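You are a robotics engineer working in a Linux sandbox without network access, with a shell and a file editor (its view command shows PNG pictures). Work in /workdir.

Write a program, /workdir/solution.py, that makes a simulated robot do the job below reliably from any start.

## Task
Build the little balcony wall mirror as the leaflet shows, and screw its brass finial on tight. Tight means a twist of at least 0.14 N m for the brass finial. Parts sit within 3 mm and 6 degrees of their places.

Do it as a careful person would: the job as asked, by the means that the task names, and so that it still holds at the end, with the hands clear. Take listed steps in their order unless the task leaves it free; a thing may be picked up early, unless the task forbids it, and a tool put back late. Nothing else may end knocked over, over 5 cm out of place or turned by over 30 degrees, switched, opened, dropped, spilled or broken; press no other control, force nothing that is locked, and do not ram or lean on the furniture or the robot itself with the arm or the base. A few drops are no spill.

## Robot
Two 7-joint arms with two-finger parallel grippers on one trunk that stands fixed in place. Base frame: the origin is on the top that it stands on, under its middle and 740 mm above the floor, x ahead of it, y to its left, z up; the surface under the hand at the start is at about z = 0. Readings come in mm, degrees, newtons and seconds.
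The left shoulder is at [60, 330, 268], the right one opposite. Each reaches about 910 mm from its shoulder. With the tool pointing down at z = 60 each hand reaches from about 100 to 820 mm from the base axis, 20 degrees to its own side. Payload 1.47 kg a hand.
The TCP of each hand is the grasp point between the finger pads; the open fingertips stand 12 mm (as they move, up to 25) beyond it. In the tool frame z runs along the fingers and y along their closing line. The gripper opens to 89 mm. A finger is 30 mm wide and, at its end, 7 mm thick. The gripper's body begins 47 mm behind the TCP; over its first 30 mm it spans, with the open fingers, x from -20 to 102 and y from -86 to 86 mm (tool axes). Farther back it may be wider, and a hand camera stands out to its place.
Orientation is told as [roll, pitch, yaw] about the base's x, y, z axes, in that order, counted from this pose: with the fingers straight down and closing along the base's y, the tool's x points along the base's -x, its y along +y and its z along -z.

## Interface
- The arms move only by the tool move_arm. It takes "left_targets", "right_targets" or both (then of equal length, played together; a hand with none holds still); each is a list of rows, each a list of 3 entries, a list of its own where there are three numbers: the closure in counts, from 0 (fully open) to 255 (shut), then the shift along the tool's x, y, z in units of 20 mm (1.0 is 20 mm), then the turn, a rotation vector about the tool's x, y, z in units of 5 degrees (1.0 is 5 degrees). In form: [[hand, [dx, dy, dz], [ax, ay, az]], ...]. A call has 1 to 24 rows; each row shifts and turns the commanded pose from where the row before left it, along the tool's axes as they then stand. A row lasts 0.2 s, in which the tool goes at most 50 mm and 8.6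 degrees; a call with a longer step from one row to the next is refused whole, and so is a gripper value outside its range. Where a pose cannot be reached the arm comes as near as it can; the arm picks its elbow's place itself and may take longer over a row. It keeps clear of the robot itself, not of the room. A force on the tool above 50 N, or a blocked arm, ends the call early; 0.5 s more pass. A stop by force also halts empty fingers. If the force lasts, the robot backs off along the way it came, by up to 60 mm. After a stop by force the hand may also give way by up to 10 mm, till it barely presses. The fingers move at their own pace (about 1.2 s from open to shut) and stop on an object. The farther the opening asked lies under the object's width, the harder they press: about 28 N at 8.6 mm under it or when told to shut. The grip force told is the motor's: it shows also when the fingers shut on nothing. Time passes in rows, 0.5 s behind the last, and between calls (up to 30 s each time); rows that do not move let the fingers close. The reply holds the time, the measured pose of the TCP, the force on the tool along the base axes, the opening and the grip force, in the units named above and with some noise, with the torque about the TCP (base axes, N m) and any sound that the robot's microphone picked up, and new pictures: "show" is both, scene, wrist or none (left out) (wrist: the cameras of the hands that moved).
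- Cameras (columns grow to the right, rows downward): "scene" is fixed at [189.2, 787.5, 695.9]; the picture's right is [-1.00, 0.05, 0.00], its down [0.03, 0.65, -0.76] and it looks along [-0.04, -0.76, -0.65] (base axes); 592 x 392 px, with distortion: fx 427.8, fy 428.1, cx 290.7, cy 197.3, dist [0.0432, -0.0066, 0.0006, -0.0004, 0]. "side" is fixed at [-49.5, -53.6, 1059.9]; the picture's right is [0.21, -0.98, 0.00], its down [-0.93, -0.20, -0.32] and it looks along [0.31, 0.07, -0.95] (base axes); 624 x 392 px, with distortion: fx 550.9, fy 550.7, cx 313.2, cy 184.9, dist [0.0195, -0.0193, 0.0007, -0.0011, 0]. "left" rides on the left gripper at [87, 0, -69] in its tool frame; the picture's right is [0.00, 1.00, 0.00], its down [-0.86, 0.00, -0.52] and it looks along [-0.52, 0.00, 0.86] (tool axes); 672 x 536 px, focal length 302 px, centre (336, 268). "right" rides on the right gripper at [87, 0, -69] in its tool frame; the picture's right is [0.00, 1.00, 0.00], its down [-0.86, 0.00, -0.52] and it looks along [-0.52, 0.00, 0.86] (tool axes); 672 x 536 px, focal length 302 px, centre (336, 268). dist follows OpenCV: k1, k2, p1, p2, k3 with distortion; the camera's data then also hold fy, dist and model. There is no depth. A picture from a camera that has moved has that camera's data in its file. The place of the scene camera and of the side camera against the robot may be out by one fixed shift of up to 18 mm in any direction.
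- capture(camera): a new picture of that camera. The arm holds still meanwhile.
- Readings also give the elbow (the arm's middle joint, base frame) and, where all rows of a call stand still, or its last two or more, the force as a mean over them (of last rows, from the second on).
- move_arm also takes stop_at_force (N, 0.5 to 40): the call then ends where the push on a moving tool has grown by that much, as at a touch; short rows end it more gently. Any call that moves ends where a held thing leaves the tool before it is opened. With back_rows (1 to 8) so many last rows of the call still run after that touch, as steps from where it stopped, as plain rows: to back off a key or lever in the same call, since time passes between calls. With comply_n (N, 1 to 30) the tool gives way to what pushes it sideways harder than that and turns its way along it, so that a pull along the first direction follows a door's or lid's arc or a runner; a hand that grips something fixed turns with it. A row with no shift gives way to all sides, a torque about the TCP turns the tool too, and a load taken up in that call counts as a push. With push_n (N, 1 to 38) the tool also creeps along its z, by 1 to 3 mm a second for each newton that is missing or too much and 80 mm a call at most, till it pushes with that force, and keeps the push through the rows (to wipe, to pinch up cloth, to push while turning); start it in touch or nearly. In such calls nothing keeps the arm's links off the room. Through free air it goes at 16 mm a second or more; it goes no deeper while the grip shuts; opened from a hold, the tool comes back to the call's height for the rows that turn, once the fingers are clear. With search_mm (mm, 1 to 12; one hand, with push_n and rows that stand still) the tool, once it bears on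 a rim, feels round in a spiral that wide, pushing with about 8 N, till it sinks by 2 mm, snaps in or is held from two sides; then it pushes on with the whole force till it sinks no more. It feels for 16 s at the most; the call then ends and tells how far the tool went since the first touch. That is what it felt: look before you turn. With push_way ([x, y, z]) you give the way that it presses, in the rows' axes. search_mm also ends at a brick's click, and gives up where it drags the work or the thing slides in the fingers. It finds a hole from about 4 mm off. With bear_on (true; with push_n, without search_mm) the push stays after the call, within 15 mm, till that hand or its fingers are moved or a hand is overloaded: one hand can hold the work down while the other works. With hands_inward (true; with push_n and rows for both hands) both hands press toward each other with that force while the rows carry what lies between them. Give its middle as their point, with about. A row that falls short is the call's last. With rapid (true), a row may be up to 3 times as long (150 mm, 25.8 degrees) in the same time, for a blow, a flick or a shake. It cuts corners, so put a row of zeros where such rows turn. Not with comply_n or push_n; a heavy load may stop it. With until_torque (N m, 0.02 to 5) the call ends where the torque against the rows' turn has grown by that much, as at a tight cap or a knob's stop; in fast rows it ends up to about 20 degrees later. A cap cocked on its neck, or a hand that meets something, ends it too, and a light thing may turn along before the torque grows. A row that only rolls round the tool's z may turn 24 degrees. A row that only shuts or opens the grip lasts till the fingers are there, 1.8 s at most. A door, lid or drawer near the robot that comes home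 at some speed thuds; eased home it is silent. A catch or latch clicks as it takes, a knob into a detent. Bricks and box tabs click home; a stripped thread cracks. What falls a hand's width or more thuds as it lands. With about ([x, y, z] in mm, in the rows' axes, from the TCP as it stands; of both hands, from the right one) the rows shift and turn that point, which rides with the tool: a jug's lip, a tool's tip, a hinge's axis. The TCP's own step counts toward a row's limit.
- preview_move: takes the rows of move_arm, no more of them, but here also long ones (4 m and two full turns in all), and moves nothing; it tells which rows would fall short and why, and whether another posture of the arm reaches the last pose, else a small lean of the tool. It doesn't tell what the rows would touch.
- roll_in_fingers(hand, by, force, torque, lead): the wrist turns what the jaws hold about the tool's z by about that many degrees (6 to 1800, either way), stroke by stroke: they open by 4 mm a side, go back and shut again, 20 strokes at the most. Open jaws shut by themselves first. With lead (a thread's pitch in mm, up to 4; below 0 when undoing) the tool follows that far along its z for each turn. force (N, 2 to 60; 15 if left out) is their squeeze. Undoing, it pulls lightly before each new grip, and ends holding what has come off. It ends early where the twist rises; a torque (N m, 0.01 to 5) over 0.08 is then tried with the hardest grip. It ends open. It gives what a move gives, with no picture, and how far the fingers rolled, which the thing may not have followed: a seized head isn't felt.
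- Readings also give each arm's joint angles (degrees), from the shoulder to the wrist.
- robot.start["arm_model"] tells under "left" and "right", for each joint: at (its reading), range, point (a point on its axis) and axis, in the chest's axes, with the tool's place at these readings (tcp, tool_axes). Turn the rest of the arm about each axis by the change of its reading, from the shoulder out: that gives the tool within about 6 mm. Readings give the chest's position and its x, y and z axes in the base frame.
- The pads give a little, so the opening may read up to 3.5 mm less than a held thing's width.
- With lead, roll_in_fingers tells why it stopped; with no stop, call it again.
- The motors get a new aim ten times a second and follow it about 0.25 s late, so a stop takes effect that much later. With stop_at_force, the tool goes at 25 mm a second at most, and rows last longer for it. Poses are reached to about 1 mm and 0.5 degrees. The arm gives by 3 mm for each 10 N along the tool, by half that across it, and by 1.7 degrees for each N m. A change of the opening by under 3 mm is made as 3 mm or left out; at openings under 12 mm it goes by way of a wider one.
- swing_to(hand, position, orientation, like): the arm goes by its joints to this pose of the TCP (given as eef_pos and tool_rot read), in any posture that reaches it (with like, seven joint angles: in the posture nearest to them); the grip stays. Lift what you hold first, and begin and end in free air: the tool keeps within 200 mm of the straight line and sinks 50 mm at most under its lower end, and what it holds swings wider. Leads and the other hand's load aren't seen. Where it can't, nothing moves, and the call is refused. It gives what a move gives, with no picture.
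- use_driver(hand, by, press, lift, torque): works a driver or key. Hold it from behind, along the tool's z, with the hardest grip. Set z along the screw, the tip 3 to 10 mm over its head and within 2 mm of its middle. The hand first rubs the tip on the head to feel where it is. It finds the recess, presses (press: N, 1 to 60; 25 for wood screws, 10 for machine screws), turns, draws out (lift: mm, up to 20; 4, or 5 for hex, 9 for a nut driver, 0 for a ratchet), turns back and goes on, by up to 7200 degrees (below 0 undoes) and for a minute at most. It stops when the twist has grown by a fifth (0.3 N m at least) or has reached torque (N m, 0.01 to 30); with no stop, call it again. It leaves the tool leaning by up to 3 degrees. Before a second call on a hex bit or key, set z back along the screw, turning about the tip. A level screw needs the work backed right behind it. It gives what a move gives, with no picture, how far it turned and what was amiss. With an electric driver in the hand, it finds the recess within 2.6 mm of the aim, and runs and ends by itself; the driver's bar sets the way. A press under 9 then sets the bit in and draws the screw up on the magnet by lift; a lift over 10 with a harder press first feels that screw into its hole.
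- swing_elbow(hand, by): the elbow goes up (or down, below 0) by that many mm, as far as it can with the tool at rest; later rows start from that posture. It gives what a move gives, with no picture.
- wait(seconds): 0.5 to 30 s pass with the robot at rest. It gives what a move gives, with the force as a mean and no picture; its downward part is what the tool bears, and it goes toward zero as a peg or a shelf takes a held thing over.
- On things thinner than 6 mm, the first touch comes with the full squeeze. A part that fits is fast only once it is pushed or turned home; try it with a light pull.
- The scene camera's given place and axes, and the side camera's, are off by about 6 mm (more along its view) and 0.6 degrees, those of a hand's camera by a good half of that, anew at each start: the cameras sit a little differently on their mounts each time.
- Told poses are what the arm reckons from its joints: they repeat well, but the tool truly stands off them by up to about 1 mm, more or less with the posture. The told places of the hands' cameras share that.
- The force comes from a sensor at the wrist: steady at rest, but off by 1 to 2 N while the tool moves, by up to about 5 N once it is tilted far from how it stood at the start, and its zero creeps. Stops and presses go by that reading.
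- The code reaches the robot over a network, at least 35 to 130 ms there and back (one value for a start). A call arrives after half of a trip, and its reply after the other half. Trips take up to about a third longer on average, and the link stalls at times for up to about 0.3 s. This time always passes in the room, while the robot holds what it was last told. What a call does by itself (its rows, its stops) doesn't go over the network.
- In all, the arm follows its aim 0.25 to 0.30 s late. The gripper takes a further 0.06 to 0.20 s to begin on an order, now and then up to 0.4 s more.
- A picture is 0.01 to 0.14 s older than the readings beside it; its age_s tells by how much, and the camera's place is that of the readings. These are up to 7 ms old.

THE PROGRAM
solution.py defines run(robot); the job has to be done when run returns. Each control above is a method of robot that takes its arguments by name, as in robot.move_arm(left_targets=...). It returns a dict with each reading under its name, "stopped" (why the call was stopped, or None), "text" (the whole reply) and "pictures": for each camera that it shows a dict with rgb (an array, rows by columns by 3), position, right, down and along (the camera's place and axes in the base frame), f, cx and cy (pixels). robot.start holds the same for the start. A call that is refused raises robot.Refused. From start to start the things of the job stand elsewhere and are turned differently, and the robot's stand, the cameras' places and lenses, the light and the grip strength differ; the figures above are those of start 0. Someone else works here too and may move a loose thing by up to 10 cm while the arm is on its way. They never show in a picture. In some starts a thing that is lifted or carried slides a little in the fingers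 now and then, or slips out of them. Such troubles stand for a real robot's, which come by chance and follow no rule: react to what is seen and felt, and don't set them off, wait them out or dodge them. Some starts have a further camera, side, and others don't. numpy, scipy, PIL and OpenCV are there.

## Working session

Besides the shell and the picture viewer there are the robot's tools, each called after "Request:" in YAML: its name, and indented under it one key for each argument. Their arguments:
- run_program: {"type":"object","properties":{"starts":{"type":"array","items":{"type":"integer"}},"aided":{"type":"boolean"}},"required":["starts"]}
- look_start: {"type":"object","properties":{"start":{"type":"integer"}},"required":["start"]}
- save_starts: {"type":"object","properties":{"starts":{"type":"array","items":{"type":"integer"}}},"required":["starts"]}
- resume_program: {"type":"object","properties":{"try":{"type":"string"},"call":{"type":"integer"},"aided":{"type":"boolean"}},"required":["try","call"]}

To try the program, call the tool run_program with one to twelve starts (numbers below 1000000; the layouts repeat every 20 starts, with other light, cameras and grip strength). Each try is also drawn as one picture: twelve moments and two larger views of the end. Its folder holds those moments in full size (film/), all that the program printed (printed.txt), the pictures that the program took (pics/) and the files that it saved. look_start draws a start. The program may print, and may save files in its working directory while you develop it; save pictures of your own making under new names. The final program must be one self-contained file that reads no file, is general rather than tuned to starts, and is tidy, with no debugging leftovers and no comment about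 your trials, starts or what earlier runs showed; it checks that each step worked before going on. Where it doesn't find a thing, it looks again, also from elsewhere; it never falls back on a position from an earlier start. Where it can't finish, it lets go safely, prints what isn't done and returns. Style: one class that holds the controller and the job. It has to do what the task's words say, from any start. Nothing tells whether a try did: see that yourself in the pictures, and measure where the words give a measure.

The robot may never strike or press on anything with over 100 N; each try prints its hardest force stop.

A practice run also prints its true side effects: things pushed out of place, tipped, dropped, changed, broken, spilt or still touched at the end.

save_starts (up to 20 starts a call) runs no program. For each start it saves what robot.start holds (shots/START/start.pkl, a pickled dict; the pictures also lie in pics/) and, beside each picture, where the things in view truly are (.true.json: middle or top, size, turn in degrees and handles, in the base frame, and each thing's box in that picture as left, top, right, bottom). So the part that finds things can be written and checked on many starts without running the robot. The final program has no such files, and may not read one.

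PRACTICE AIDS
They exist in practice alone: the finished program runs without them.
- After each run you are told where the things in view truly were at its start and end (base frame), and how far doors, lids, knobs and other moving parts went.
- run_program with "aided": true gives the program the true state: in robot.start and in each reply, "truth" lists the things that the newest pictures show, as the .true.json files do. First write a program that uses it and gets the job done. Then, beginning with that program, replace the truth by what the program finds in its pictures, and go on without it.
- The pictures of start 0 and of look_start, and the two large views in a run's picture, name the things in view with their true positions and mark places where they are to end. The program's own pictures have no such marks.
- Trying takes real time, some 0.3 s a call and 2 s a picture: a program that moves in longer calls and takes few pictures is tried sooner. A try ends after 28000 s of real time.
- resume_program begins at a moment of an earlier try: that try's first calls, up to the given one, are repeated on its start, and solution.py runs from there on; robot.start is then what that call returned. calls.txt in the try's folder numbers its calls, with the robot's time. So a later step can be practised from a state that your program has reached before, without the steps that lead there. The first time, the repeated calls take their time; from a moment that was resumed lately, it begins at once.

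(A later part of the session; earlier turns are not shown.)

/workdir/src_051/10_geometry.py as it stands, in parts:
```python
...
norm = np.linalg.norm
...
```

```bash
cd /workdir && cat src/70_place.py src/80_job.py
```

```text
    # ------------------------------------------------------------ putting down

    def press_down(self, hand, goal, force=4):
        """Sinks gently to the goal. Tells how far above it the hand has stopped."""
        self.play(hand, self.rows(hand, goal, 1.5, 1.0), stop_at_force=force)
        return self.tool(hand)[2, 3] - goal[2, 3]

    def feel_in(self, hand, goal, slack):
        """Sinks to within the slack of the goal if it can, and tells how far above it the hand has ended.

        Wherever the part meets a rim it is lifted and tried beside, as long as it lies in the fingers as it did.
        """
        thing, hold = self.load(hand), self.load(hand).pose
        first = best = short = self.press_down(hand, goal)
        middle, hops = goal, iter(HOPS)
        for count in range(len(HOPS)):
            if short < slack:
                break
            if count % 12 == 5:
                self.check_hold(self.snap(hand))
                if max(apart(hold, thing.pose)) > 2:
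                    break
            if short < best - 0.6:
                best, middle, hops = short, goal, iter(HOPS)
            goal = shifted(middle, carry(frame(yaw=heading_of(middle)), next(hops)))
            self.move(hand, shifted(self.tool(hand), 2 * UP))
            self.move(hand, shifted(goal, (best + 2) * UP))
            short = self.press_down(hand, goal, 4 if best > first - 3 else 8)
        return short

    def withdraw(self, hand, width):
        self.set_gap(hand, width + 10)
        self.move(hand, shifted(self.tool(hand), UP * 25), 8.0)
        self.move(hand, shifted(self.tool(hand), UP * 60))

    def set_aside(self, hand):
        """Puts the held part down on a free spot, if it can on one from which the work can go on."""
        thing, step = self.load(hand), STEPS[self.steps_done]
        with contextlib.suppress(RuntimeError):
            self.check_hold(self.snap(hand))
        options = self.landings(hand, thing, self.free_spots(hand, thing), np.inf, thing.pose, thing.width)
        likely = best_of(options, 24)
        useful = (option for option in likely if self.leads_on(hand, step, option.tool @ thing.pose))
        plan = self.first_in_reach(hand, itertools.chain(useful, likely, options))
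        if plan is None:
            thing.tries = 1
            raise RuntimeError(f"there is no room to put the {thing.kind} down")
        self.travel(hand, plan.tool, UP * 80)
        if (not self.play(hand, self.rows(hand, shifted(plan.tool, UP * 15), 25), stop_at_force=6)
                or self.press_down(hand, shifted(plan.tool, -5 * UP)) > 15):
            if not thing.doubtful:
                raise self.dead_end(hand, f"meets something where it would put the {thing.kind} down")
            self.upset.add(thing.kind)
        thing.carrier, thing.pose = None, self.settled(thing.kind, self.place_of(thing))
        self.withdraw(hand, thing.width)
        self.review(self.snap(hand))

    def let_go(self, hand):
        """Sets the held part down on whatever lies straight under it."""
        thing, tool = self.load(hand), self.tool(hand)
        self.play(hand, self.rows(hand, shifted(tool, -UP * tool[2, 3]), 5), stop_at_force=4)
        self.lose(thing)
        self.withdraw(hand, thing.width)

    def line_up(self, hand, step):
        """Brings the part over its seat. Gives the plan, whose seat is turned as the part is."""
        thing = self.load(hand)
        for attempt in range(5):
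            self.locate(hand, "sill")
            plan = self.first_in_reach(hand, self.seatings(hand, step, thing, thing.pose, thing.width, -1.5))
            if plan is None:
                raise RuntimeError(f"the {hand} hand finds no way to the seat of the {step.kind}")
            offsets = [carry(frame(yaw=heading_of(plan.tool)), (ahead, 0, step.entry + 70)) for ahead in (80, 40, 0)]
            self.travel(hand, plan.tool, next(
                (offset for offset in offsets if step.kind == "canopy"
                 and self.free(hand, [shifted(plan.tool, offset)], 20, 15)), offsets[-1]))
            for rise in (8, 5):
                view = self.snap(hand)
                self.check_hold(view)
                blockers = self.blockers(view, [self.sill])
                in_view = visible_contour(view, self.shape_of("sill"), self.sill.pose, blockers)[1]
                if not self.track(view, self.sill) and (in_view > 0.3 or (attempt, rise) == (0, 8)):
                    self.sill.trust = 0.0
                    self.review(view, [("sill",)])
                    break
                goal = self.sill.pose @ plan.seat @ inverse(thing.pose)
                if max(apart(goal, plan.tool)) > 10:
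                    break
                if not self.follows(hand, [goal @ wedge(step.kind, thing.pose)[0]]):
                    raise self.dead_end(hand, f"cannot come down to the seat of the {step.kind}")
                self.move(hand, shifted(goal, UP * (step.entry + rise)), 5.0, stop_at_force=6)
            else:
                return plan
        raise RuntimeError("the sill is not where it seems to be")

    def wedge_in(self, hand, step, goal):
        """Dips a railing's corner into the slot, slides it to the slot's end and levels it. Gives the new goal."""
        hold, back = self.load(hand).pose, WEDGES[step.kind][1]
        tilt, end = wedge(step.kind, hold)
        along = end * (goal @ hold)[:3, 0]
        dipped = shifted(goal @ tilt, 3.5 * UP - back * along)
        self.move(hand, shifted(dipped, UP * (step.entry + 1.5)))
        for slide in (back + 0.6, 1.2, 1.2, 1.2) if self.feel_in(hand, dipped, 1.5) < 1.5 else ():
            self.play(hand, self.rows(hand, shifted(self.tool(hand), slide * along), 1.5), stop_at_force=2.5)
            dipped = self.tool(hand)
            goal = shifted(goal, (1, 1, 0) * (dipped @ inverse(tilt) - goal)[:3, 3])
            if self.press_down(hand, shifted(goal, 2.5 * UP), 6) < 1.0 and not self.readings["stopped"]:
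                return goal
            self.move(hand, dipped)
        raise RuntimeError(f"the {step.kind} does not go into its slot")

    def insert(self, hand, step):
        """Lowers the held part into its seat and lets go of it once it is seen to be there."""
        seat, thing = self.line_up(hand, step).seat, self.load(hand)
        goal = self.sill.pose @ seat @ inverse(thing.pose)
        if step.kind in WEDGES:
            goal = self.wedge_in(hand, step, goal)
        if self.feel_in(hand, shifted(goal, -5 * UP), 7.5) < 0.7:
            raise RuntimeError(f"the {step.kind} meets no seat")
        self.check_hold(self.snap(hand))
        miss = untwist(inverse(self.sill.pose @ seat) @ self.place_of(thing))
        if abs(miss[2]) > 3 or norm(miss[3:5]) > 4:
            raise RuntimeError(f"the {step.kind} does not go into its seat")
        thing.carrier, thing.pose = "sill", seat
        self.withdraw(hand, thing.width)

    def shows_seated(self, view, thing):
        self.track(view, self.sill)
        seat = self.place_of(thing)
        middle = frame(carry(seat, SHAPES[thing.kind].middle))
        result = fit(view, SHAPES[thing.kind], seat, middle, (1, 1, 2, 1, 1, 1), self.blockers(view, [thing]))
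        return result.seen > 0.4 and result.match > 0.4 and norm(result.change[:3]) < 3 and norm(result.change[3:6]) < 5

    def check_seat(self, hand, thing):
        """Makes sure of the part from where the hand is, or else from other sides."""
        views = itertools.chain([self.snap(hand)], itertools.islice(self.inspect(hand, thing), 3))
        if not any(self.shows_seated(view, thing) for view in views):
            self.lose(thing)
            raise RuntimeError(f"the {thing.kind} is not in its seat")

    # ------------------------------------------------------------ the finial

    def start_thread(self, hand, step):
        """Feels the height of the stud's top with the finial's rim, sets its hole on the stud and turns it on."""
        plan, finial = self.line_up(hand, step), self.load(hand)
        goal = self.sill.pose @ plan.seat @ inverse(finial.pose)
        beside = goal @ frame((0, 4, 0))
        self.move(hand, shifted(beside, UP * (step.entry + 4)))
        rim = self.press_down(hand, beside)
        if abs(rim - step.entry) > 3:
            raise RuntimeError("the finial does not meet the stud")
        for pose in (beside, goal):
            self.move(hand, shifted(pose, UP * (rim + 2)))
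        sunk = rim - self.feel_in(hand, goal, rim - 1.5)
        if sunk < 1.5:
            raise RuntimeError("the finial does not go onto the stud")
        arc = self.arc_in_reach(hand, finial, plan.arc)
        aside = (inverse(self.sill.pose) @ self.place_of(finial))[:2, 3]
        finial.carrier, finial.pose = "sill", shifted(step.seat, (*aside, step.entry - sunk))
        finial.twist, finial.beyond, finial.tries = 0.0, 0, 2
        self.stroke(hand, step, finial, arc)

    def arc_in_reach(self, hand, finial, most):
        """How far the robot says that the hand can turn on about the finial, with some to spare."""
        poses = [spun(self.tool(hand), self.place_of(finial)[:3, 3], angle) for angle in range(20, most + 21, 20)]
        while len(poses) > 2:
            if self.follows(hand, poses):
                return 20 * len(poses) - 20
            poses.pop()
        raise self.dead_end(hand, "has no room to turn the finial")

    def spin(self, hand, pivot, angle, shift=np.zeros(3), **options):
        """Turns the tool clockwise about the upright through the pivot, which is a point in its own frame."""
        count, tool = int(abs(angle) / 8) + 2, self.tool(hand)
        row = self.row(hand, tool, shifted(spun(tool, carry(tool, pivot), angle / count), shift / count))
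        if not self.play(hand, [row] * count, **options):
            raise self.dead_end(hand, "is stopped as it turns")

    def stroke(self, hand, step, finial, arc):
        """Turns the finial on, then lets go and turns back. It ends early where the fingers slide down to the dome.

        So that the mirror stays where it is, the hand presses it onto the table and gives way to it sideways.
        """
        pivot, heading = carry(inverse(self.tool(hand)), self.place_of(finial)[:3, 3]), heading_of(self.tool(hand))
        lowest = (self.sill.pose @ step.seat @ FINIAL_GRIP.tool)[2, 3] - 3.3
        zero, torque, turned = self.readings[hand + "_torque"][2], 0.0, 0
        try:
            self.set_gap(hand, 0)
            if abs(self.gap(hand) - FINIAL_GRIP.width) > 3:
                raise RuntimeError("the fingers missed the finial")
            while turned < arc - 10 and self.tool(hand)[2, 3] > lowest and not is_tight(finial):
                angle, before = 3 if max(torque, finial.twist / 2) > 0.05 else 15, torque
                give = np.multiply(self.readings[hand + "_force"], (0.08, 0.08, 0))
                self.spin(hand, pivot, angle, give, push_n=6 + 15 * finial.twist)
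                torque, turned = self.readings[hand + "_torque"][2] - zero, turned + angle
                finial.beyond += angle * (finial.twist >= TIGHT)
                finial.twist = max(finial.twist, (before + torque) / 2)
        finally:
            finial.pose[2, 3] = max(step.seat[2, 3], finial.pose[2, 3] - PITCH * turned / 360)
            self.play(hand, self.rows(hand, shifted(self.tool(hand), 3 * UP), 25))
            self.set_gap(hand, FINIAL_GRIP.width + 20)
            self.spin(hand, pivot, 45 - (heading - heading_of(self.tool(hand)) + 45) % 360)

    def follow(self, hand, finial):
        """Finds the finial on its stud in front of the open fingers, and from that how the mirror has shifted."""
        view, pose = self.snap(hand), self.place_of(finial)
        result = fit(view, SHAPES["finial"], pose, pose, (3, 3, 0.5, 0.3, 0.3, 1), self.blockers(view, [finial]))
        finial.tries = 2 if result.match > 0.4 else finial.tries - 1
        if finial.tries < 0:
            self.lose(finial)
        if finial.tries < 2:
            self.sill.trust = 0.0
            raise RuntimeError("the finial is not where it seems to be")
        self.sill.pose = shifted(self.sill.pose, (result.pose - pose)[:3, 3] * (1, 1, 0))

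    def fasten(self, hand, step, finial):
        """Takes hold of the finial on its stud again and again, till it is tight."""
        self.locate(hand, "sill")
        hold = inverse(FINIAL_GRIP.tool)
        plan = self.first_in_reach(hand, self.seatings(hand, step, finial, hold, FINIAL_GRIP.width))
        if plan is None:
            raise RuntimeError(f"the {hand} hand finds no way to the finial")
        if max(apart(self.tool(hand), plan.tool)) > 20:
            self.set_gap(hand, FINIAL_GRIP.width + 20)
            self.travel(hand, plan.tool, UP * 50)
        for _ in range(4000 // plan.arc):
            self.follow(hand, finial)
            tool = self.sill.pose @ frame(finial.pose[:3, 3] - step.seat[:3, 3]) @ plan.seat @ FINIAL_GRIP.tool
            self.move(hand, tool, 5.0, stop_at_force=15)
            self.stroke(hand, step, finial, self.arc_in_reach(hand, finial, plan.arc))
            if is_tight(finial):
                return self.withdraw(hand, FINIAL_GRIP.width + 10)
        raise RuntimeError("the finial does not get tight")

    # ------------------------------------------------------------ the whole job

    def add(self, step):
        """Does one of the leaflet's steps, or after a setback what remains of it."""
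        built = [thing for thing in self.things if thing.carrier == "sill"]
        if len(built) > self.steps_done:
            thing = min(built, key=lambda thing: apart(thing.pose, step.seat)[0])
        else:
            thing = self.fetch(step)
            (self.start_thread if step.kind == "finial" else self.insert)(thing.hand, step)
        if step.kind == "finial" and not is_tight(thing):
            self.fasten(thing.hand, step, thing)
        self.check_seat(thing.hand, thing)
        self.steps_done += 1
        if all(later.kind != self.dropped for later in STEPS[self.steps_done:]):
            self.dropped = None

    def lose(self, thing):
        """Forgets where the thing is, and that it was upright."""
        self.things = [other for other in self.things if other is not thing]
        self.upset.add(thing.kind)
        self.dropped = thing.kind
        self.memory = []

    def write_off(self, thing):
        """A part that has slipped out over its seat may have fallen into it, so it is first looked for there."""
        seat = STEPS[self.steps_done].seat
        if thing.kind != "finial" and norm((self.place_of(thing) - self.sill.pose @ seat)[:2, 3]) < 25:
            thing.carrier, thing.pose = "sill", seat
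        else:
            self.lose(thing)

    def recover(self):
        """After a setback the hands rise clear; what they should not hold they let go first."""
        for hand in SIDES:
            with contextlib.suppress(RuntimeError, self.robot.Refused):
                if not self.load(hand) and self.closures[hand] == 255:
                    self.set_gap(hand, self.gap(hand) + 12)
                rise = min(80, 300 - self.tool(hand)[2, 3])
                if rise > 0:
                    self.play(hand, self.rows(hand, shifted(self.tool(hand), UP * rise), 5), stop_at_force=10)
            if self.load(hand):
                self.load(hand).doubtful = True
                if self.gap(hand) < self.load(hand).width - 4:
                    self.write_off(self.load(hand))

    def persist(self, action, *arguments, tries=12):
        """Tries the action till it works, and tells whether it did."""
        for _ in range(tries):
            try:
                action(*arguments)
                return True
            except (RuntimeError, self.robot.Refused) as setback:
                print(f"Setback: {setback}.")
                self.recover()
        return False

    def build(self):
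        if all(self.persist(self.survey, hand, tries=3) for hand in ("right", "left")):
            all(self.persist(self.add, step) for step in STEPS)
        for hand in SIDES:
            for action in (self.set_aside, self.set_aside, self.let_go):
                if self.load(hand):
                    self.persist(action, hand, tries=1)
            self.persist(self.park, hand, tries=3)
        if self.steps_done < len(STEPS):
            print("Not done:", ", ".join(step.kind for step in STEPS[self.steps_done:]))
        else:
            print("The mirror is built and its finial is tight.")
```

```bash
cd /workdir && cat src/50_look.py src/65_pick.py
```

```text
    # ------------------------------------------------------------ looking

    def snap(self, hand):
        picture = self.call("capture", camera=hand)["pictures"][hand]
        if self.mounts[hand] is None:
            camera = pose_of(picture["position"], [picture[name] for name in ("right", "down", "along")])
            self.mounts[hand] = inverse(self.tool(hand)) @ camera
        if len(self.casts[hand]) < 7:
            self.casts[hand].append(colour_gains(picture["rgb"]))
        image = np.float32(picture["rgb"] * np.median(self.casts[hand], axis=0))
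        return Record(image=cv2.GaussianBlur(image, (0, 0), 0.6), camera=self.tool(hand) @ self.mounts[hand],
                      focal=picture["f"], centre=np.array([picture["cx"], picture["cy"]]),
                      hand=hand, tool=self.tool(hand), gap=self.gap(hand))

    def shape_of(self, kind):
        """The sill is looked for together with what is built on it."""
        riders = [(part.pose, SHAPES[part.kind]) for part in self.things if part.carrier == kind]
        return with_riders(SHAPES[kind], riders)

    def blockers(self, view, without=()):
        """What may hide a thing in the picture."""
        things = [thing for thing in self.things if thing.trust > TRUSTED and thing.kind not in TRAYS
                  and not any(thing is other or thing.carrier == other.kind for other in without)]
        return [(view.tool, gripper_solids(view.gap)[0])] + self.solids_of(things)

    def floors(self):
        """What a part may lie on, as pose, solid and height: the trays, then the sill, then the canopy in its seat."""
        things = sum(map(self.loose, TRAYS + ("sill",)), [])
        things += [thing for thing in self.things if (thing.kind, thing.carrier) == ("canopy", "sill")]
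        return [(pose, box, pose[2, 3] + box.high[2]) for pose, (box, *_) in self.solids_of(things)]

    def floor_at(self, point):
        return max([0.0] + [height for pose, box, height in self.floors()
                            if distance(carry(inverse(pose), [(*point[:2], height - 1)]), box)[0] < 0])

    def settled(self, kind, pose):
        """The nearest pose in which the thing rests on the table or on a tray."""
        pose, posture = max(itertools.product([pose @ turn for turn in likenesses(kind)], POSTURES[kind]),
                            key=lambda pair: round(pair[0][2, :3] @ pair[1][2, :3], 5))
        rest = frame(yaw=bearing((pose @ inverse(posture))[:3, 0])) @ posture
        middle = carry(pose, SHAPES[kind].middle)
        floor = self.floor_at(middle) if kind in GRASPS else 0.0
        return shifted(rest, np.r_[(middle - carry(rest, SHAPES[kind].middle))[:2], floor])

    def leaning_fits(self, view, kind, pose, blockers):
        """Yields the fits, from this pose and from slanted ones, in which the part leans on something."""
        model, rest = SHAPES[kind], self.settled(kind, pose)
        middle, floor = carry(rest, model.middle), carry(rest, model.points)[:, 2].min()
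        props = self.stand() + self.solids_of(thing for thing in self.things if thing.carrier == "sill"
                                              or (thing.carrier is None and thing.kind != kind))
        guesses = [pose]
        for way in range(0, 360, 60) if clearance(carry(rest, model.points), 0.0, props) < 25 else ():
            slanted = frame(middle, 0, 25, way) @ inverse(frame(middle, yaw=way)) @ rest
            height = middle[2] + floor - carry(slanted, model.points)[:, 2].min()
            guesses.append(shifted(slanted, ground(view, project(view, [middle])[0], height) - middle))
        for guess in guesses:
            result = fit(view, model, guess, frame(carry(guess, model.middle)), (6, 6, 6, 10, 10, 6), blockers,
                         (10, 8, 5, 3, 2, 2))
            points = carry(result.pose, model.points)
            stands = kind in RAILINGS and tilt_of(result.pose) < 45
            if not stands and -3 < clearance(points, 0.0, props) < 6 and points[:, 2].min() > -3:
                yield result

    def refit(self, view, kind, pose, blockers):
        """Fits the thing as it would rest near the pose. One that was dropped may lean, if that fits plainly better."""
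        guess = self.settled(kind, pose)
        middle = frame(carry(guess, SHAPES[kind].middle))
        level = fit(view, self.shape_of(kind), guess, middle, (4, 4, 1, 0.3, 0.3, 4), blockers)
        leaning = self.leaning_fits(view, kind, pose, blockers) if kind == self.dropped and level.match < 0.8 else ()
        return max((result for result in leaning if result.match > max(SURE, level.match + 0.15)),
                   key=lambda result: result.hits, default=level)

    def track(self, view, thing):
        """Fits a resting thing where it was last seen. Tells whether the picture shows it there."""
        model, blockers = SHAPES[thing.kind], self.blockers(view, [thing])
        result = self.refit(view, thing.kind, thing.pose, blockers)
        close = detail(view, thing.kind, thing.pose) > CLOSE.get(thing.kind, 0) and result.seen > 0.6
        if result.seen < (0.15 if thing.kind == "sill" else 0.5) or not (close or result.match > thing.trust - 0.2):
            return False
        if thing.kind in ("short railing", "canopy") and result.match > TRUSTED:
            middle = frame(carry(result.pose, model.middle))
            rival = self.refit(view, thing.kind, middle @ frame(yaw=180) @ inverse(middle) @ result.pose, blockers)
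            thing.lead += (result.match - rival.match) * (detail(view, thing.kind, thing.pose) / 40) ** 2
            if thing.lead < 0:
                result, thing.lead = rival, -thing.lead
        unmoved = thing.trust > TRUSTED and result.match > GLIMPSED and norm(result.change[:3]) < 2
        if thing.kind in self.upset and unmoved:
            result.match = max(result.match, TRUSTED + 0.01)
        thing.trust = result.match if close else max(thing.trust, result.match)
        if result.match > TRUSTED:
            thing.pose, thing.close = result.pose, close
        return result.match > TRUSTED

    def spot(self, view, family):
        """All things of this family that the picture seems to show. One that was dropped may lie on the mirror."""
        earlier = sum(FAMILIES[:FAMILIES.index(family)], ())
        known = [thing for thing in self.things if thing.trust > TRUSTED and thing.kind not in TRAYS
                 and (thing.carrier in SIDES or (thing.carrier or thing.kind) in earlier)]
        masks = [(view.tool, gripper_solids(view.gap)[0])] + self.solids_of(known)
        covered = silhouette(view, masks + (self.robot_parts(view.hand) if "pillar" in earlier else []))
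        blockers, found = self.blockers(view, sum(map(self.loose, family), [])), []
        if self.dropped in family:
            place, top, height = self.floors()[-1]
            above = [(pose, [box for box in solids if pose[2, 3] + box.high[2] > height + 1]) for pose, solids in masks]
            covered = covered & ~silhouette(view, [(place, [top])]) | silhouette(view, masks[:1] + above)
        for kind in family:
            postures = POSTURES[kind] if kind in self.upset else POSTURES[kind][:1]
            if kind == self.dropped:
                postures = postures + [shifted(posture, UP * height) for posture in postures]
            for sighting in sightings(view, kind, self.shape_of(kind), postures, covered, blockers):
                result = self.refit(view, kind, sighting.pose, blockers)
                enough = 0.75 if kind in TRAYS else max(TRUSTED, FOUND - sighting.score)
                if result.seen > enough and result.match > enough and detail(view, kind, result.pose) > 14:
                    found.append(Record(kind=kind, pose=result.pose, carrier=None, trust=result.match, lead=0.0,
                                        close=detail(view, kind, result.pose) > CLOSE.get(kind, 0)))
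        return found

    def ambiguous(self, kind):
        """A thing that has been upset may lie in several ways, and two short railings look like a long one."""
        return kind in self.upset or kind in RAILINGS

    def merit(self, thing, rivals):
        """How well the recent pictures bear the thing out. Railings that surely stand are judged by their ends."""
        model, total = SHAPES[thing.kind], thing.trust
        for view in self.memory if self.ambiguous(thing.kind) and thing.trust > TRUSTED else ():
            result = fit(view, model, thing.pose, frame(carry(thing.pose, model.middle)), (1, 1, 0.5, 0.3, 0.3, 2),
                         self.blockers(view, rivals), (3, 2, 2))
            proof = result.match if thing.kind in self.upset else np.sum(result.ends - 0.6) * (result.match > TRUSTED)
            total += proof * result.seen * min(1, detail(view, thing.kind, thing.pose) / 40) ** 2
        return total

    def review(self, view, families=FAMILIES):
        """Brings the loose things up to date with the picture, and adds those that are missing."""
        self.memory = [view] + [other for other in self.memory if max(apart(view.camera, other.camera)) > 10][:6]
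        for family in families:
            loose = sum(map(self.loose, family), [])
            wanted = {kind: 1 + (kind in PAIRS) - sum(thing.kind == kind for thing in self.things if thing.carrier)
                      for kind in family}
            doubts = [self.track(view, thing) and thing.close and self.ambiguous(thing.kind) for thing in loose]
            if len(loose) < sum(wanted.values()) or any(doubts) or any(thing.trust < SURE for thing in loose):
                candidates = distinct(loose + self.spot(view, family))
                for thing in candidates:
                    thing.merit = self.merit(thing, loose)
                rest = [thing for thing in self.things if thing.kind not in family or thing.carrier]
                self.things = rest + list(best_company(candidates, wanted))

    def can_look_from(self, hand, pose):
        angles = None if self.barred(hand, pose) else joints_for(self.arms[hand], pose)
        return angles is not None and self.arm_room(hand, angles) > 15 and self.free(hand, [pose], 25, 15)

    def look_from(self, hand, pose, families=FAMILIES):
        self.park(OTHER[hand])
        self.travel(hand, pose)
        view = self.snap(hand)
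        self.review(view, families)
        return view

    def inspect(self, hand, thing, reach=250):
        """Looks at the thing from near by, with whichever hand can. Yields a picture from each side in turn."""
        for turn, lean, side in itertools.product((0, 45, -45, 90, -90, 180), (-25, 0, 25), (hand, OTHER[hand])):
            middle = carry(self.place_of(thing), SHAPES[thing.kind].middle)
            pose = viewpoint(middle, reach, 180 + turn, lean)
            view = Record(camera=pose @ self.mounts[side])
            others = self.solids_of(other for other in self.things
                                    if other is not thing and not other.carrier == thing.carrier == "sill")
            if (not self.load(side) and self.can_look_from(side, pose)
                    and in_sight(view, middle[None] + 10 * UP, others + self.robot_parts(side), 3.0)[0]):
                self.park(OTHER[side])
                if self.reaches(side, pose):
                    yield self.look_from(side, pose)

    def locate(self, hand, kind):
        """The surest loose thing of this kind; while there is none, both hands go round their lookouts."""
        for side, number in [(side, n) for side in (hand, OTHER[hand]) for n in range(len(LOOKOUTS))] + [(None, 0)]:
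            trusted = [thing for thing in self.loose(kind) if thing.trust > TRUSTED]
            if trusted:
                return max(trusted, key=lambda thing: thing.trust)
            if number == 3:
                self.upset.add(kind)
            if side and not self.barred(side, lookout(side, number)):
                self.look_from(side, lookout(side, number))
        raise RuntimeError(f"the {kind} is nowhere to be seen")

    def survey(self, hand):
        """Finds how the hand's camera truly sits, from pictures of the sill taken all round, and what they show."""
        model, centre = self.shape_of("sill"), frame((0, 0, 50))
        views = [self.look_from(hand, lookout(hand, number), FAMILIES[:2])
                 for number in ((0, 1, 2) if hand == "right" else (1,))]
        if hand == "right":
            self.table_end = min(map(table_end, views))
        self.locate(hand, "leaflet")
        self.locate(hand, "sill")
        way = bearing(self.sill.pose[:3, 3] - self.arms[hand].points[0])
        shots = []
        for turn, reach, lean in ((50, 330, 20), (115, 370, 0), (180, 310, 25), (245, 370, 0), (310, 330, 20)):
            pose = viewpoint(carry(self.sill.pose, centre[:3, 3]), reach, way - SIDES[hand] * turn, lean)
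            if not self.can_look_from(hand, pose):
                continue
            view = self.look_from(hand, pose, FAMILIES[:2])
            views.append(view)
            result = fit(view, model, self.sill.pose, self.sill.pose @ centre, (8, 8, 8, 2, 2, 4),
                         self.blockers(view, [self.sill]), (10, 6, 4, 3, 2, 2))
            if result.match > TRUSTED and result.seen > 0.5:
                shots.append((view.camera, inverse(view.camera) @ result.pose @ centre))
        rest = self.settled("sill", self.sill.pose) @ centre

        def misses(changes):
            back = inverse(rest @ twist(changes[6:]))
            errors = [untwist(back @ camera @ twist(changes[:6]) @ seen) / (0.5, 0.5, 1, 0.3, 0.3, 0.15)
                      for camera, seen in shots]
            return np.concatenate(errors + [changes / (3, 3, 3, 0.4, 0.4, 0.4, 99, 99, 0.3, 0.05, 0.05, 99)])

        answer = least_squares(misses, np.zeros(12))
        if len(shots) < 3 or np.abs(answer.fun).max() > 5:
            raise RuntimeError(f"the {hand} camera's pictures of the sill disagree")
        self.mounts[hand] = self.mounts[hand] @ twist(answer.x[:6])
        self.sill.pose = rest @ twist(answer.x[6:]) @ inverse(centre)
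        for view in views:
            view.camera = view.camera @ twist(answer.x[:6])
            self.review(view)

    # ------------------------------------------------------------ picking up

    def find_again(self, hand, kind, plan):
        """Looks once more; gives the thing and the tool's pose for it, or None if the plan no longer holds."""
        view = self.snap(hand)
        self.review(view)
        for thing in self.loose(kind):
            shown = self.track(view, thing)
            tool = min((thing.pose @ turn @ plan.grasp.tool for turn in likenesses(kind)),
                       key=lambda tool: sum(apart(tool, plan.tool)))
            if max(apart(tool, plan.tool)) > 10:
                continue
            gaps = (plan.grasp.width, plan.grasp.width + 16)
            if not shown:
                thing.trust = 0.0
            elif self.awkwardness(hand, tool, gaps, self.obstacles(hand, thing), 0.0) == np.inf:
                return None
            elif self.follows(hand, [tool]):
                return thing, tool
            self.out_of_reach[hand].append((plan.tool, 8))
        return None

    def pick(self, hand, kind, plan, tries):
        """Comes down in stages, looking at each, and lifts the thing if it is where planned."""
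        self.park(OTHER[hand])
        self.set_gap(hand, plan.grasp.width + 16)
        self.travel(hand, plan.tool, UP * 110)
        found = self.find_again(hand, kind, plan)
        if found:
            thing, plan.tool = found
            top = carry(thing.pose, SHAPES[kind].points)[:, 2].max()
            lowest = carry(plan.tool, hand_cloud(plan.grasp.width + 16)[0])[:, 2].min()
            self.move(hand, shifted(plan.tool, UP * (top - lowest + 12)))
            found = self.find_again(hand, kind, plan)
        if found:
            thing, tool = found
            thing.tries = tries
            self.clasp(hand, thing, tool, plan.grasp.width)
            self.move(hand, shifted(tool, UP * 15), 4.0)
            self.move(hand, shifted(tool, UP * 60))
            self.check_hold(self.snap(hand))

    def clasp(self, hand, thing, tool, width):
        self.move(hand, shifted(tool, UP * (self.tool(hand)[2, 3] - tool[2, 3] - 4)))
        self.move(hand, tool, 4.0, stop_at_force=6)
        self.set_gap(hand, 0)
        if not width - 4 < self.gap(hand) < width + 2:
            self.set_gap(hand, width + 16)
            raise RuntimeError(f"the fingers missed the {thing.kind}")
        thing.pose = thing.taken = inverse(self.tool(hand)) @ self.place_of(thing)
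        thing.carrier, thing.hand, thing.width, thing.doubtful = hand, hand, width, False

    def draw_out(self, finial):
        """Pinches a finial that is hemmed in, any way round, and draws it over the table into the open."""
        for hand in sorted(SIDES, key=lambda hand: -SIDES[hand] * finial.pose[1, 3]):
            plan = self.first_in_reach(hand, self.draws(hand, finial))
            if plan:
                self.set_gap(hand, AROUND_FINIAL)
                self.travel(hand, plan.tool, UP * 110)
                self.move(hand, shifted(plan.tool, UP * 8))
                self.move(hand, plan.tool, 4.0, stop_at_force=6)
                with contextlib.suppress(RuntimeError):
                    self.move(hand, plan.via, 5.0, stop_at_force=6)
                self.set_gap(hand, 0)
                self.move(hand, shifted(plan.tool, UP), 5.0, stop_at_force=15)
                return self.withdraw(hand, AROUND_FINIAL - 10)
        return None

    def drag_out(self, railing):
        """Drags a railing that leans on something, or lies hemmed in, into the open."""
        for hand in sorted(SIDES, key=lambda hand: -SIDES[hand] * railing.pose[1, 3]):
            plan = self.first_in_reach(hand, self.drags(hand, railing))
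            if plan:
                self.set_gap(hand, 0)
                self.travel(hand, plan.tool, UP * 110)
                self.move(hand, shifted(plan.tool, UP * 20))
                if self.press_down(hand, shifted(plan.tool, -8 * UP), 3) > 1:
                    goal = shifted(self.tool(hand), (plan.via - plan.tool)[:3, 3])
                    self.play(hand, self.rows(hand, goal, 2.0), push_n=6)
                return self.move(hand, shifted(self.tool(hand), UP * 60))
        return None

    def fit_hold(self, view, thing, spread, slides=(0,), swings=(0,), **options):
        """The best fit of a held part, from where it would be after each slide and swing between the pads."""
        tool, gap = self.tool(thing.hand), self.gap(thing.hand)
        pads = frame((0, 0, fingertip(gap) - 8))
        blockers = [(tool, gripper_solids(gap + 7)[0])] + self.blockers(view, [thing])[1:]
        guesses = (tool @ pads @ frame((0, 0, slide), pitch=swing) @ inverse(pads) @ thing.taken
                   for slide in slides for swing in swings)
        return max((fit(view, SHAPES[thing.kind], guess, tool @ pads, spread, blockers, **options)
                    for guess in guesses), key=lambda result: result.hits)

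    def check_hold(self, view):
        """Finds how the part lies between the fingers: as it was taken, unless it has plainly slid or swung."""
        thing, loose = self.load(view.hand), (0.8, 0.7, 4, 0.4, 5, 0.4)
        if view.gap < thing.width - 4:
            raise RuntimeError(f"the {thing.kind} has slipped out")
        kept, slid = self.fit_hold(view, thing, (0.4, 0.7, 0.3, 0.4, 0.5, 0.4)), self.fit_hold(view, thing, loose)
        if kept.seen < 0.4:
            return
        if max(kept.match, slid.match) < 0.4 and thing.width != BY_FACES:
            slid = self.fit_hold(view, thing, loose, (0, 8), SWINGS)
        if max(kept.match, slid.match) < (0.4 if thing.kind in RAILINGS else GLIMPSED):
            thing.tries = 0
            raise RuntimeError(f"the {thing.kind} lies in the fingers in no known way")
        if slid.match > kept.match + 0.1 and slid.hits > kept.hits:
            kept, thing.taken = slid, inverse(view.tool) @ slid.pose
        thing.pose = inverse(view.tool) @ kept.pose

    def show_hold(self, hand):
        """A hand sees its railing only edge on, so it holds it up for the other hand to see how it hangs."""
        thing, other = self.load(hand), OTHER[hand]
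        self.travel(hand, tool_pose((350, SIDES[hand] * 200, 330), 180))
        self.travel(other, viewpoint(carry(self.tool(hand), (0, 0, 50)), 300, SIDES[hand] * 90, -45))
        result = self.fit_hold(self.snap(other), thing, (10, 0.7, 10, 0.4, 8, 0.4), (0, 12, 24), SWINGS,
                               reaches=(12, 8, 5, 3, 2, 2))
        if result.match > GLIMPSED:
            thing.pose = thing.taken = inverse(self.tool(hand)) @ result.pose
        self.park(other)

    def hand_over(self, hand):
        """Turns a railing that is held by its edges upright in the air, where the other hand takes it from above."""
        thing, other = self.load(hand), OTHER[hand]
        giver = inverse(thing.pose)
        level = frame((400, 0, 380), yaw=-SIDES[hand] * 90 - bearing(giver[:3, 2])) @ giver
        self.travel(hand, tool_pose((380, SIDES[hand] * 220, 420), bearing(-level[:3, 0])))
        self.travel(hand, level)
        self.check_hold(self.snap(hand))
        far_end = grasp(BY_FACES, (-giver[0, 3], 0, 30), 90 - 90 * np.sign(giver[0, 3]), 0, 16)
        taker = self.place_of(thing) @ far_end.tool
        self.set_gap(other, BY_FACES + 20)
        self.travel(other, taker, UP * 60)
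        with contextlib.suppress(RuntimeError):
            self.clasp(other, thing, taker, BY_FACES)
        empty = OTHER[thing.hand]
        self.set_gap(empty, self.gap(empty) + 16)
        self.move(empty, self.tool(empty) @ frame((0, 0, -70)))
        self.park(empty)

    def fetch(self, step):
        """Takes the step's part and gives it. With one hold it gets two tries at its seat, or none."""
        for _ in range(10):
            for thing in filter(None, map(self.load, SIDES)):
                thing.tries -= 1
                if thing.width == BY_EDGES and not thing.doubtful and abs(inverse(thing.pose)[0, 3]) > NEAR_END:
                    self.hand_over(thing.hand)
                elif thing.width == BY_FACES and thing.doubtful:
                    with contextlib.suppress(RuntimeError):
                        self.show_hold(thing.hand)
                if thing.tries >= 0:
                    return thing
                self.set_aside(thing.hand)
            thing = self.locate(step.hand, step.kind)
            if step.kind in self.upset and not thing.close:
                next(self.inspect(step.hand, thing), None)
                thing = self.locate(step.hand, step.kind)
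            plan, direct = self.choose(step, thing)
            self.pick(plan.hand, step.kind, plan, 2 if direct else 0)
        raise RuntimeError(f"the {step.kind} is not where it seems to be")
```

```bash
cd /workdir && ls runs | tail -30; cat dev/prac.py | head -120; grep -h -i "seated" runs/055*/printed.txt | head -40
```

```text
049_start96
050_start82
051_start75
052_start112
052_start113
052_start114
052_start115
052_start116
052_start117
052_start118
052_start119
052_start120
052_start121
052_start122
052_start123
053_start122
054_start0
054_start10
054_start11
054_start15
054_start4
054_start5
054_start6
054_start9
055_start0
055_start13
055_start2
055_start4
055_start5
055_start7


# ---- practice wrapper (logging only)
import pickle,time,traceback
np.set_printoptions(precision=1,suppress=True,linewidth=200)
KIND={'mirror wall sill':'sill','short railing':'short railing','long railing':'long railing','turned pillar':'pillar','red canopy':'canopy','white dome':'dome','brass finial':'finial','balcony mirror leaflet':'leaflet','canopy tray':'canopy tray','railing tray':'railing tray'}
LOG=open('log.txt','w')
def log(*a): print(*a,file=LOG,flush=True)
def brief(p): return '%s y%.1f t%.1f'%(p[:3,3].round(1),bearing(p[:3,0]) if tilt_of(p)<45 or abs(p[2,0])<0.5 else bearing(p[:3,2]),tilt_of(p))
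_fit=fit; FITS=[]
def fit(view,model,guess,pivot,spread,*a,**k):
    r=_fit(view,model,guess,pivot,spread,*a,**k); FITS.append(r); del FITS[:-60]; return r
class P(MirrorBuilder):
    n=0; views=None
    def call(self,control,**a):
        try: r=super().call(control,**a)
        except self.robot.Refused as e: log('   REFUSED',control,str(e)[:200]); raise
        self.n+=1
        h=a.get('hand') or ('left' if 'left_targets' in a else 'right')
        if control=='preview_move': 'every row' in r['text'] or 'another posture' in r['text'] or log('   #%d preview'%self.n,h,r['text'].split('row 1:')[-1][:80])
        elif control!='capture' and ('short' in r['text'] or (r['stopped'] and 'as much as was asked' not in r['stopped']) or set(a)-{'left_targets','right_targets','hand','position','orientation','like','stop_at_force','push_n'} or 'sound' in r['text'].lower() or 'hear' in r['text'].lower()):
            log('   #%d t%.0f'%(self.n,r['time']),control,{k:v for k,v in a.items() if 'targets' not in k and k not in('hand','position','orientation','like')},'->',np.array(r[h+'_eef_pos']),'F',np.array(r[h+'_force']),'gap',r[h+'_finger_gap'],'|',r['stopped'],'|',' '.join(l for l in r['text'].split('\n') if not l.startswith(('left_','right_','time','chest','left joints','right joints','stopped')))[:260])
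        return r
    def snap(self,hand):
        v=super().snap(hand); v.n=self.n
        self.views=self.views or {}
        self.views[self.n]=dict(camera=v.camera,focal=v.focal,centre=v.centre,tool=v.tool,gap=v.gap,hand=hand,gains=np.median(self.casts[hand],axis=0),truth=self.readings.get('truth'),readings={k:x for k,x in self.readings.items() if k.startswith(('left_','right_'))},before=[(t.kind,self.place_of(t),t.carrier,t.trust) for t in self.things])
        self.last=self.n
        return v
    def note(self,view):
        self.views[view.n]['after']=[(t.kind,self.place_of(t),t.carrier,t.trust) for t in self.things]; self.views[view.n]['camera']=view.camera
    def review(self,view,*a,**k):
        t0=time.process_time(); super().review(view,*a,**k); self.note(view)
        if not (a or k): log('#%d review %s %.1fs:'%(view.n,view.hand,time.process_time()-t0),' '.join('%s%s:%.2f%s'%(t.kind[:3],t.kind.split()[-1][0],t.trust,self.err(t,view)) for t in sorted(self.things,key=lambda t:list(SHAPES).index(t.kind)) if not t.carrier))
    def err(self,t,view):
        tr=[x for x in self.views[view.n]['truth'] or [] if KIND.get(x['name'])==t.kind]
        if not tr or t.kind=='leaflet': return ''
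        m=SHAPES[t.kind]; pts=surface(m.solids,400.); c=carry(self.place_of(t),(pts.min(0)+pts.max(0))/2)
        x=min(tr,key=lambda x:norm(c-x['centre'])); e=norm(c-x['centre']); dy=wrapped(bearing(self.place_of(t)[:3,0])-x['yaw']) if m.period else 0
        if m.period==180: dy=wrapped(2*dy)/2
        dt=tilt_of(self.place_of(t))-x.get('tilt',0)
        return '(e%.0f,%.0f,%.0f)'%(e,dy,dt) if e>2.5 or abs(dy)>2.5 or abs(dt)>5 else ''
    def survey(self,hand):
        super().survey(hand); log('calibrated',hand,untwist(self.mounts[hand]).round(1).tolist(),'sill',brief(self.sill.pose),'table',self.table_end)
    def stash(self,name):
        pickle.dump({k:getattr(self,k) for k in ('things','mounts','casts','closures','upset','out_of_reach','arms','n','steps_done','table_end')},open('state_%s.pkl'%name,'wb')); log('STASH',name,'call',self.n)
    def restore(self,run,name):
        self.__dict__.update(pickle.load(open('/workdir/runs/%s/state_%s.pkl'%(run,name),'rb'))); self.call('wait',seconds=0.5)
    def save(self):
        pickle.dump(self.views,open('views.pkl','wb'))
    def leads_on(self,hand,step,pose):
        t0=time.process_time(); r=super().leads_on(hand,step,pose); log('leads_on',r,brief(pose),'%.1fs'%(time.process_time()-t0)); return r
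    def plan_grasp(self,hand,step,thing,*a):
        t0=time.process_time(); n=self.n; p=super().plan_grasp(hand,step,thing,*a)
        log('plan',hand,'land' if a[0] else 'seat',thing.kind,brief(thing.pose),'%.1fs %d previews'%(time.process_time()-t0,self.n-n),p and ('cost %.1f tool %s hd %.0f lean %.0f local %s'%(p.cost,p.tool[:3,3],bearing(p.tool[:3,1])-90,np.degrees(np.arcsin(p.tool[2,0])),p.grasp.tool[:3,3])))
        return p
    def check_hold(self,view):
        t=self.load(view.hand)
        old=t.pose; del FITS[:]
        try: super().check_hold(view)
        finally:
            self.note(view)
            log('#%d hold'%view.n,t.kind,' '.join('m%.2f s%.2f'%(r.match,r.seen) for r in FITS[:2]),'wide%.2f'%max(r.match for r in FITS[2:]) if FITS[2:] else '',untwist(t.pose@inverse(old)).round(1).tolist(),'gap',view.gap)
    def show_hold(self,hand):
        t=self.load(hand); old=t.pose; del FITS[:]
        super().show_hold(hand); f=max(FITS,key=lambda r:r.hits)
        log('#%d SHOW'%self.last,t.kind,'m%.2f s%.2f'%(f.match,f.seen),untwist(t.pose@inverse(old)).round(1).tolist())
    def hand_over(self,hand):
        t=self.load(hand); log('#%d HANDOVER'%self.n,hand); super().hand_over(hand); log('#%d HANDED'%self.n,t.hand,t.width)
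    def shows_seated(self,view,thing):
        r=super().shows_seated(view,thing); self.note(view); f=FITS[-1]
        log('#%d SEAT'%view.n,thing.kind,r,'m%.2f s%.2f'%(f.match,f.seen),f.change.round(1).tolist()); return r
    def add(self,step):
        i=[j for j,x in enumerate(STEPS) if x is step][0]
        if i not in self.stashed: self.stash(i); self.stashed=self.stashed+(i,)
        log('==== STEP',i,step.kind,'t%.0f'%self.readings['time']); super().add(step)
    stashed=()
    def recover(self):
        log('SETBACK #%d'%self.n,traceback.format_exc().strip().split('\n')[-1],'|',' '.join(f.name for f in traceback.extract_tb(__import__('sys').exc_info()[2])[1:])); super().recover()
    def stroke(self,hand,step,finial,arc):
        p=self.tool(hand)
        try: super().stroke(hand,step,finial,arc)
        finally: log('TORQUE %.2f'%finial.twist,finial.beyond,self.yaws(),self.fol,'#%d arc'%self.n,arc,'from',p[:3,3].round(1),'hd %.0f'%heading_of(p),'left %.1f'%(finial.pose[2,3]-167.3),'z',self.zs[:1],self.zs[-2:],'F %.1f %.1f'%(max(self.fs+(0,)),np.mean(self.fs or 0)),' '.join(self.rolls)); self.rolls=self.zs=self.fs=()
    def track(self,view,thing):
        old=thing.pose; r=super().track(view,thing)
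        if thing.kind=='sill' and self.load(view.hand): log('#%d sill'%view.n,r,'%.2f'%thing.trust,untwist(inverse(old)@thing.pose).round(2).tolist(),'z%.2f'%thing.pose[2,3])
        return r
    def spin(self,hand,c,*a,**k):
        super().spin(hand,c,*a,**k); r=self.readings; self.rolls=self.rolls+(('%.0f:'%a[0] if a[0]!=15 else '')+'%.0f'%(100*r[hand+'_torque'][2]),); self.zs+=(r[hand+'_eef_pos'][2],); self.fs+=(norm(r[hand+'_force'][:2]),)
    rolls=zs=fs=()
    def yaws(self):
        T={x['name']:x for x in self.readings.get('truth') or []}
        try: return 'sill %s %.0f rel %.0f'%(T['mirror wall sill']['centre'][:2],T['mirror wall sill']['yaw'],wrapped(T['mirror wall sill']['yaw']-T['brass finial']['yaw']))
        except KeyError: return ''
    def follow(self,hand,finial):
        old=self.sill.pose
        try: super().follow(hand,finial)
        finally:
            T={x['name']:x for x in self.readings.get('truth') or []}; f=FITS[-1]
            self.fol='fol m%.2f s%.2f %s'%(f.match,f.seen,f.change[:3].round(1).tolist())
    fol=''
    def start_thread(self,hand,step):
        self.stash('thread'); super().start_thread(hand,step)
    def press_down(self,hand,goal,*a,**k):
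        r=super().press_down(hand,goal,*a,**k); log('PRESS',self.load(hand) and self.load(hand).kind,'short %.1f'%r,'at',self.tool(hand)[:3,3].round(2).tolist(),'F',self.readings[hand+'_force'],'T',self.readings[hand+'_torque'],'#%d'%self.n); return r
```

```bash
cd /workdir && python3 - <<'E'
import glob,re,numpy as np
rows=[]
for f in sorted(glob.glob('runs/0[345]*/log.txt')):
    for l in open(f):
        m=re.match(r'#(\d+) SEAT (.*) (True|False) m([\d.]+) s([\d.]+) \[(.*)\]',l)
        if m:
            c=np.array(eval('['+m[6]+']')); rows.append((f.split('/')[1],int(m[1]),m[2],m[3],float(m[4]),float(m[5]),np.linalg.norm(c[:3]),np.linalg.norm(c[3:6])))
print(len(rows))
T=[r for r in rows if r[3]=='True']
print('true offsets pct',np.percentile([r[6] for r in T],[50,90,99,100]),'match',np.percentile([r[4] for r in T],[0,1,5,10,50]))
for r in rows:
    if r[3]=='False' or r[4]<0.5: print('%s #%d %s %s m%.2f s%.2f d%.1f a%.1f'%r)
E
```

```text
662
true offsets pct [0.45825757 1.26806842 1.83737319 2.58650343] match [0.4    0.4702 0.57   0.63   0.91  ]
032_start12 #442 finial False m0.93 s1.00 d3.7 a1.0
032_start12 #446 finial False m0.91 s1.00 d3.7 a0.9
032_start12 #450 finial False m0.93 s1.00 d3.8 a1.0
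032_start12 #454 finial False m0.92 s1.00 d3.7 a0.7
032_start12 #458 finial False m0.90 s1.00 d3.8 a1.0
032_start12 #462 finial False m0.93 s1.00 d3.7 a1.0
032_start13 #1010 finial False m0.39 s0.96 d3.1 a0.3
032_start2 #567 finial False m0.83 s0.95 d3.4 a0.6
035_start17 #871 finial True m0.49 s1.00 d0.9 a1.3
036_start16 #306 pillar True m0.40 s0.93 d0.3 a0.6
036_start39 #356 pillar True m0.48 s0.92 d0.7 a0.4
038_start46 #192 pillar True m0.48 s0.93 d0.9 a0.7
038_start48 #311 pillar True m0.49 s0.93 d0.3 a0.1
038_start53 #191 pillar True m0.49 s1.00 d1.3 a0.9
039_start57 #215 pillar True m0.44 s0.95 d1.3 a1.1
040_start63 #229 pillar True m0.46 s1.00 d1.8 a1.2
049_start83 #507 pillar True m0.41 s0.92 d1.0 a0.6
049_start86 #256 pillar True m0.43 s0.92 d0.9 a0.8
049_start89 #791 finial True m0.47 s0.94 d0.5 a0.4
053_start122 #134 short railing False m0.02 s0.92 d0.5 a0.2
053_start122 #137 short railing False m0.10 s0.81 d1.5 a0.8
053_start122 #140 short railing False m0.03 s0.90 d0.8 a0.4
053_start122 #143 short railing False m0.08 s1.00 d0.8 a0.3
054_start0 #80 short railing False m0.00 s0.90 d0.0 a0.0
054_start0 #83 short railing False m0.00 s0.81 d0.0 a0.0
054_start0 #86 short railing False m0.00 s0.81 d0.0 a0.0
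054_start0 #89 short railing False m0.00 s1.00 d0.0 a0.0
054_start4 #213 long railing False m0.23 s0.87 d0.6 a0.2
054_start4 #216 long railing False m0.14 s0.74 d1.8 a1.2
054_start4 #220 long railing False m0.13 s0.91 d0.5 a0.4
054_start4 #224 long railing False m0.11 s0.91 d0.3 a0.3
054_start5 #77 short railing False m0.00 s0.90 d0.0 a0.0
054_start5 #81 short railing False m0.00 s0.86 d0.0 a0.0
054_start5 #84 short railing False m0.00 s0.84 d0.0 a0.0
054_start5 #88 short railing False m0.00 s0.81 d0.0 a0.0
054_start5 #163 short railing False m0.00 s0.90 d0.0 a0.0
054_start5 #167 short railing False m0.08 s0.85 d0.6 a0.1
054_start5 #170 short railing False m0.05 s0.84 d0.8 a0.2
054_start5 #174 short railing False m0.04 s0.81 d0.3 a0.1
054_start6 #205 pillar False m0.23 s1.00 d4.4 a0.9
054_start6 #209 pillar False m0.07 s0.79 d0.4 a0.6
054_start6 #212 pillar False m0.09 s0.92 d1.2 a0.5
054_start6 #215 pillar False m0.00 s1.00 d0.1 a0.1
054_start9 #271 pillar False m0.15 s0.93 d0.7 a0.3
054_start9 #275 pillar False m0.00 s0.91 d0.0 a0.0
054_start9 #278 pillar False m0.00 s0.92 d0.0 a0.0
054_start9 #282 pillar False m0.00 s0.92 d0.0 a0.0
055_start0 #80 short railing False m0.00 s0.90 d0.0 a0.0
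055_start0 #83 short railing False m0.00 s0.81 d0.0 a0.0
055_start0 #86 short railing False m0.00 s0.81 d0.0 a0.0
055_start0 #89 short railing False m0.00 s1.00 d0.0 a0.0
055_start13 #316 pillar False m0.00 s0.00 d0.0 a0.0
055_start13 #320 pillar False m0.00 s0.78 d0.0 a0.0
055_start13 #323 pillar False m0.00 s0.93 d0.0 a0.0
055_start13 #326 pillar False m0.00 s1.00 d0.0 a0.0
055_start2 #77 short railing False m1.00 s1.00 d4.2 a0.6
055_start2 #80 short railing False m0.95 s1.00 d5.0 a1.2
055_start2 #83 short railing False m0.62 s0.90 d3.0 a4.6
055_start2 #87 short railing True m0.41 s0.81 d2.6 a3.2
055_start2 #116 short railing False m0.00 s0.90 d0.0 a0.0
055_start2 #119 short railing False m0.00 s1.00 d0.0 a0.0
055_start2 #122 short railing False m0.00 s0.90 d0.0 a0.0
055_start2 #125 short railing False m0.00 s1.00 d0.0 a0.0
055_start5 #79 short railing False m0.00 s0.90 d0.0 a0.0
055_start5 #83 short railing False m0.17 s0.85 d1.5 a0.9
055_start5 #86 short railing False m0.29 s0.84 d1.3 a2.0
055_start5 #90 short railing False m0.15 s0.79 d0.4 a0.9
055_start5 #176 short railing False m0.02 s0.90 d0.3 a0.2
055_start5 #180 short railing False m0.12 s0.85 d2.8 a1.0
055_start5 #183 short railing False m0.24 s0.82 d2.6 a0.8
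055_start5 #187 short railing False m0.16 s0.79 d1.0 a0.3
```

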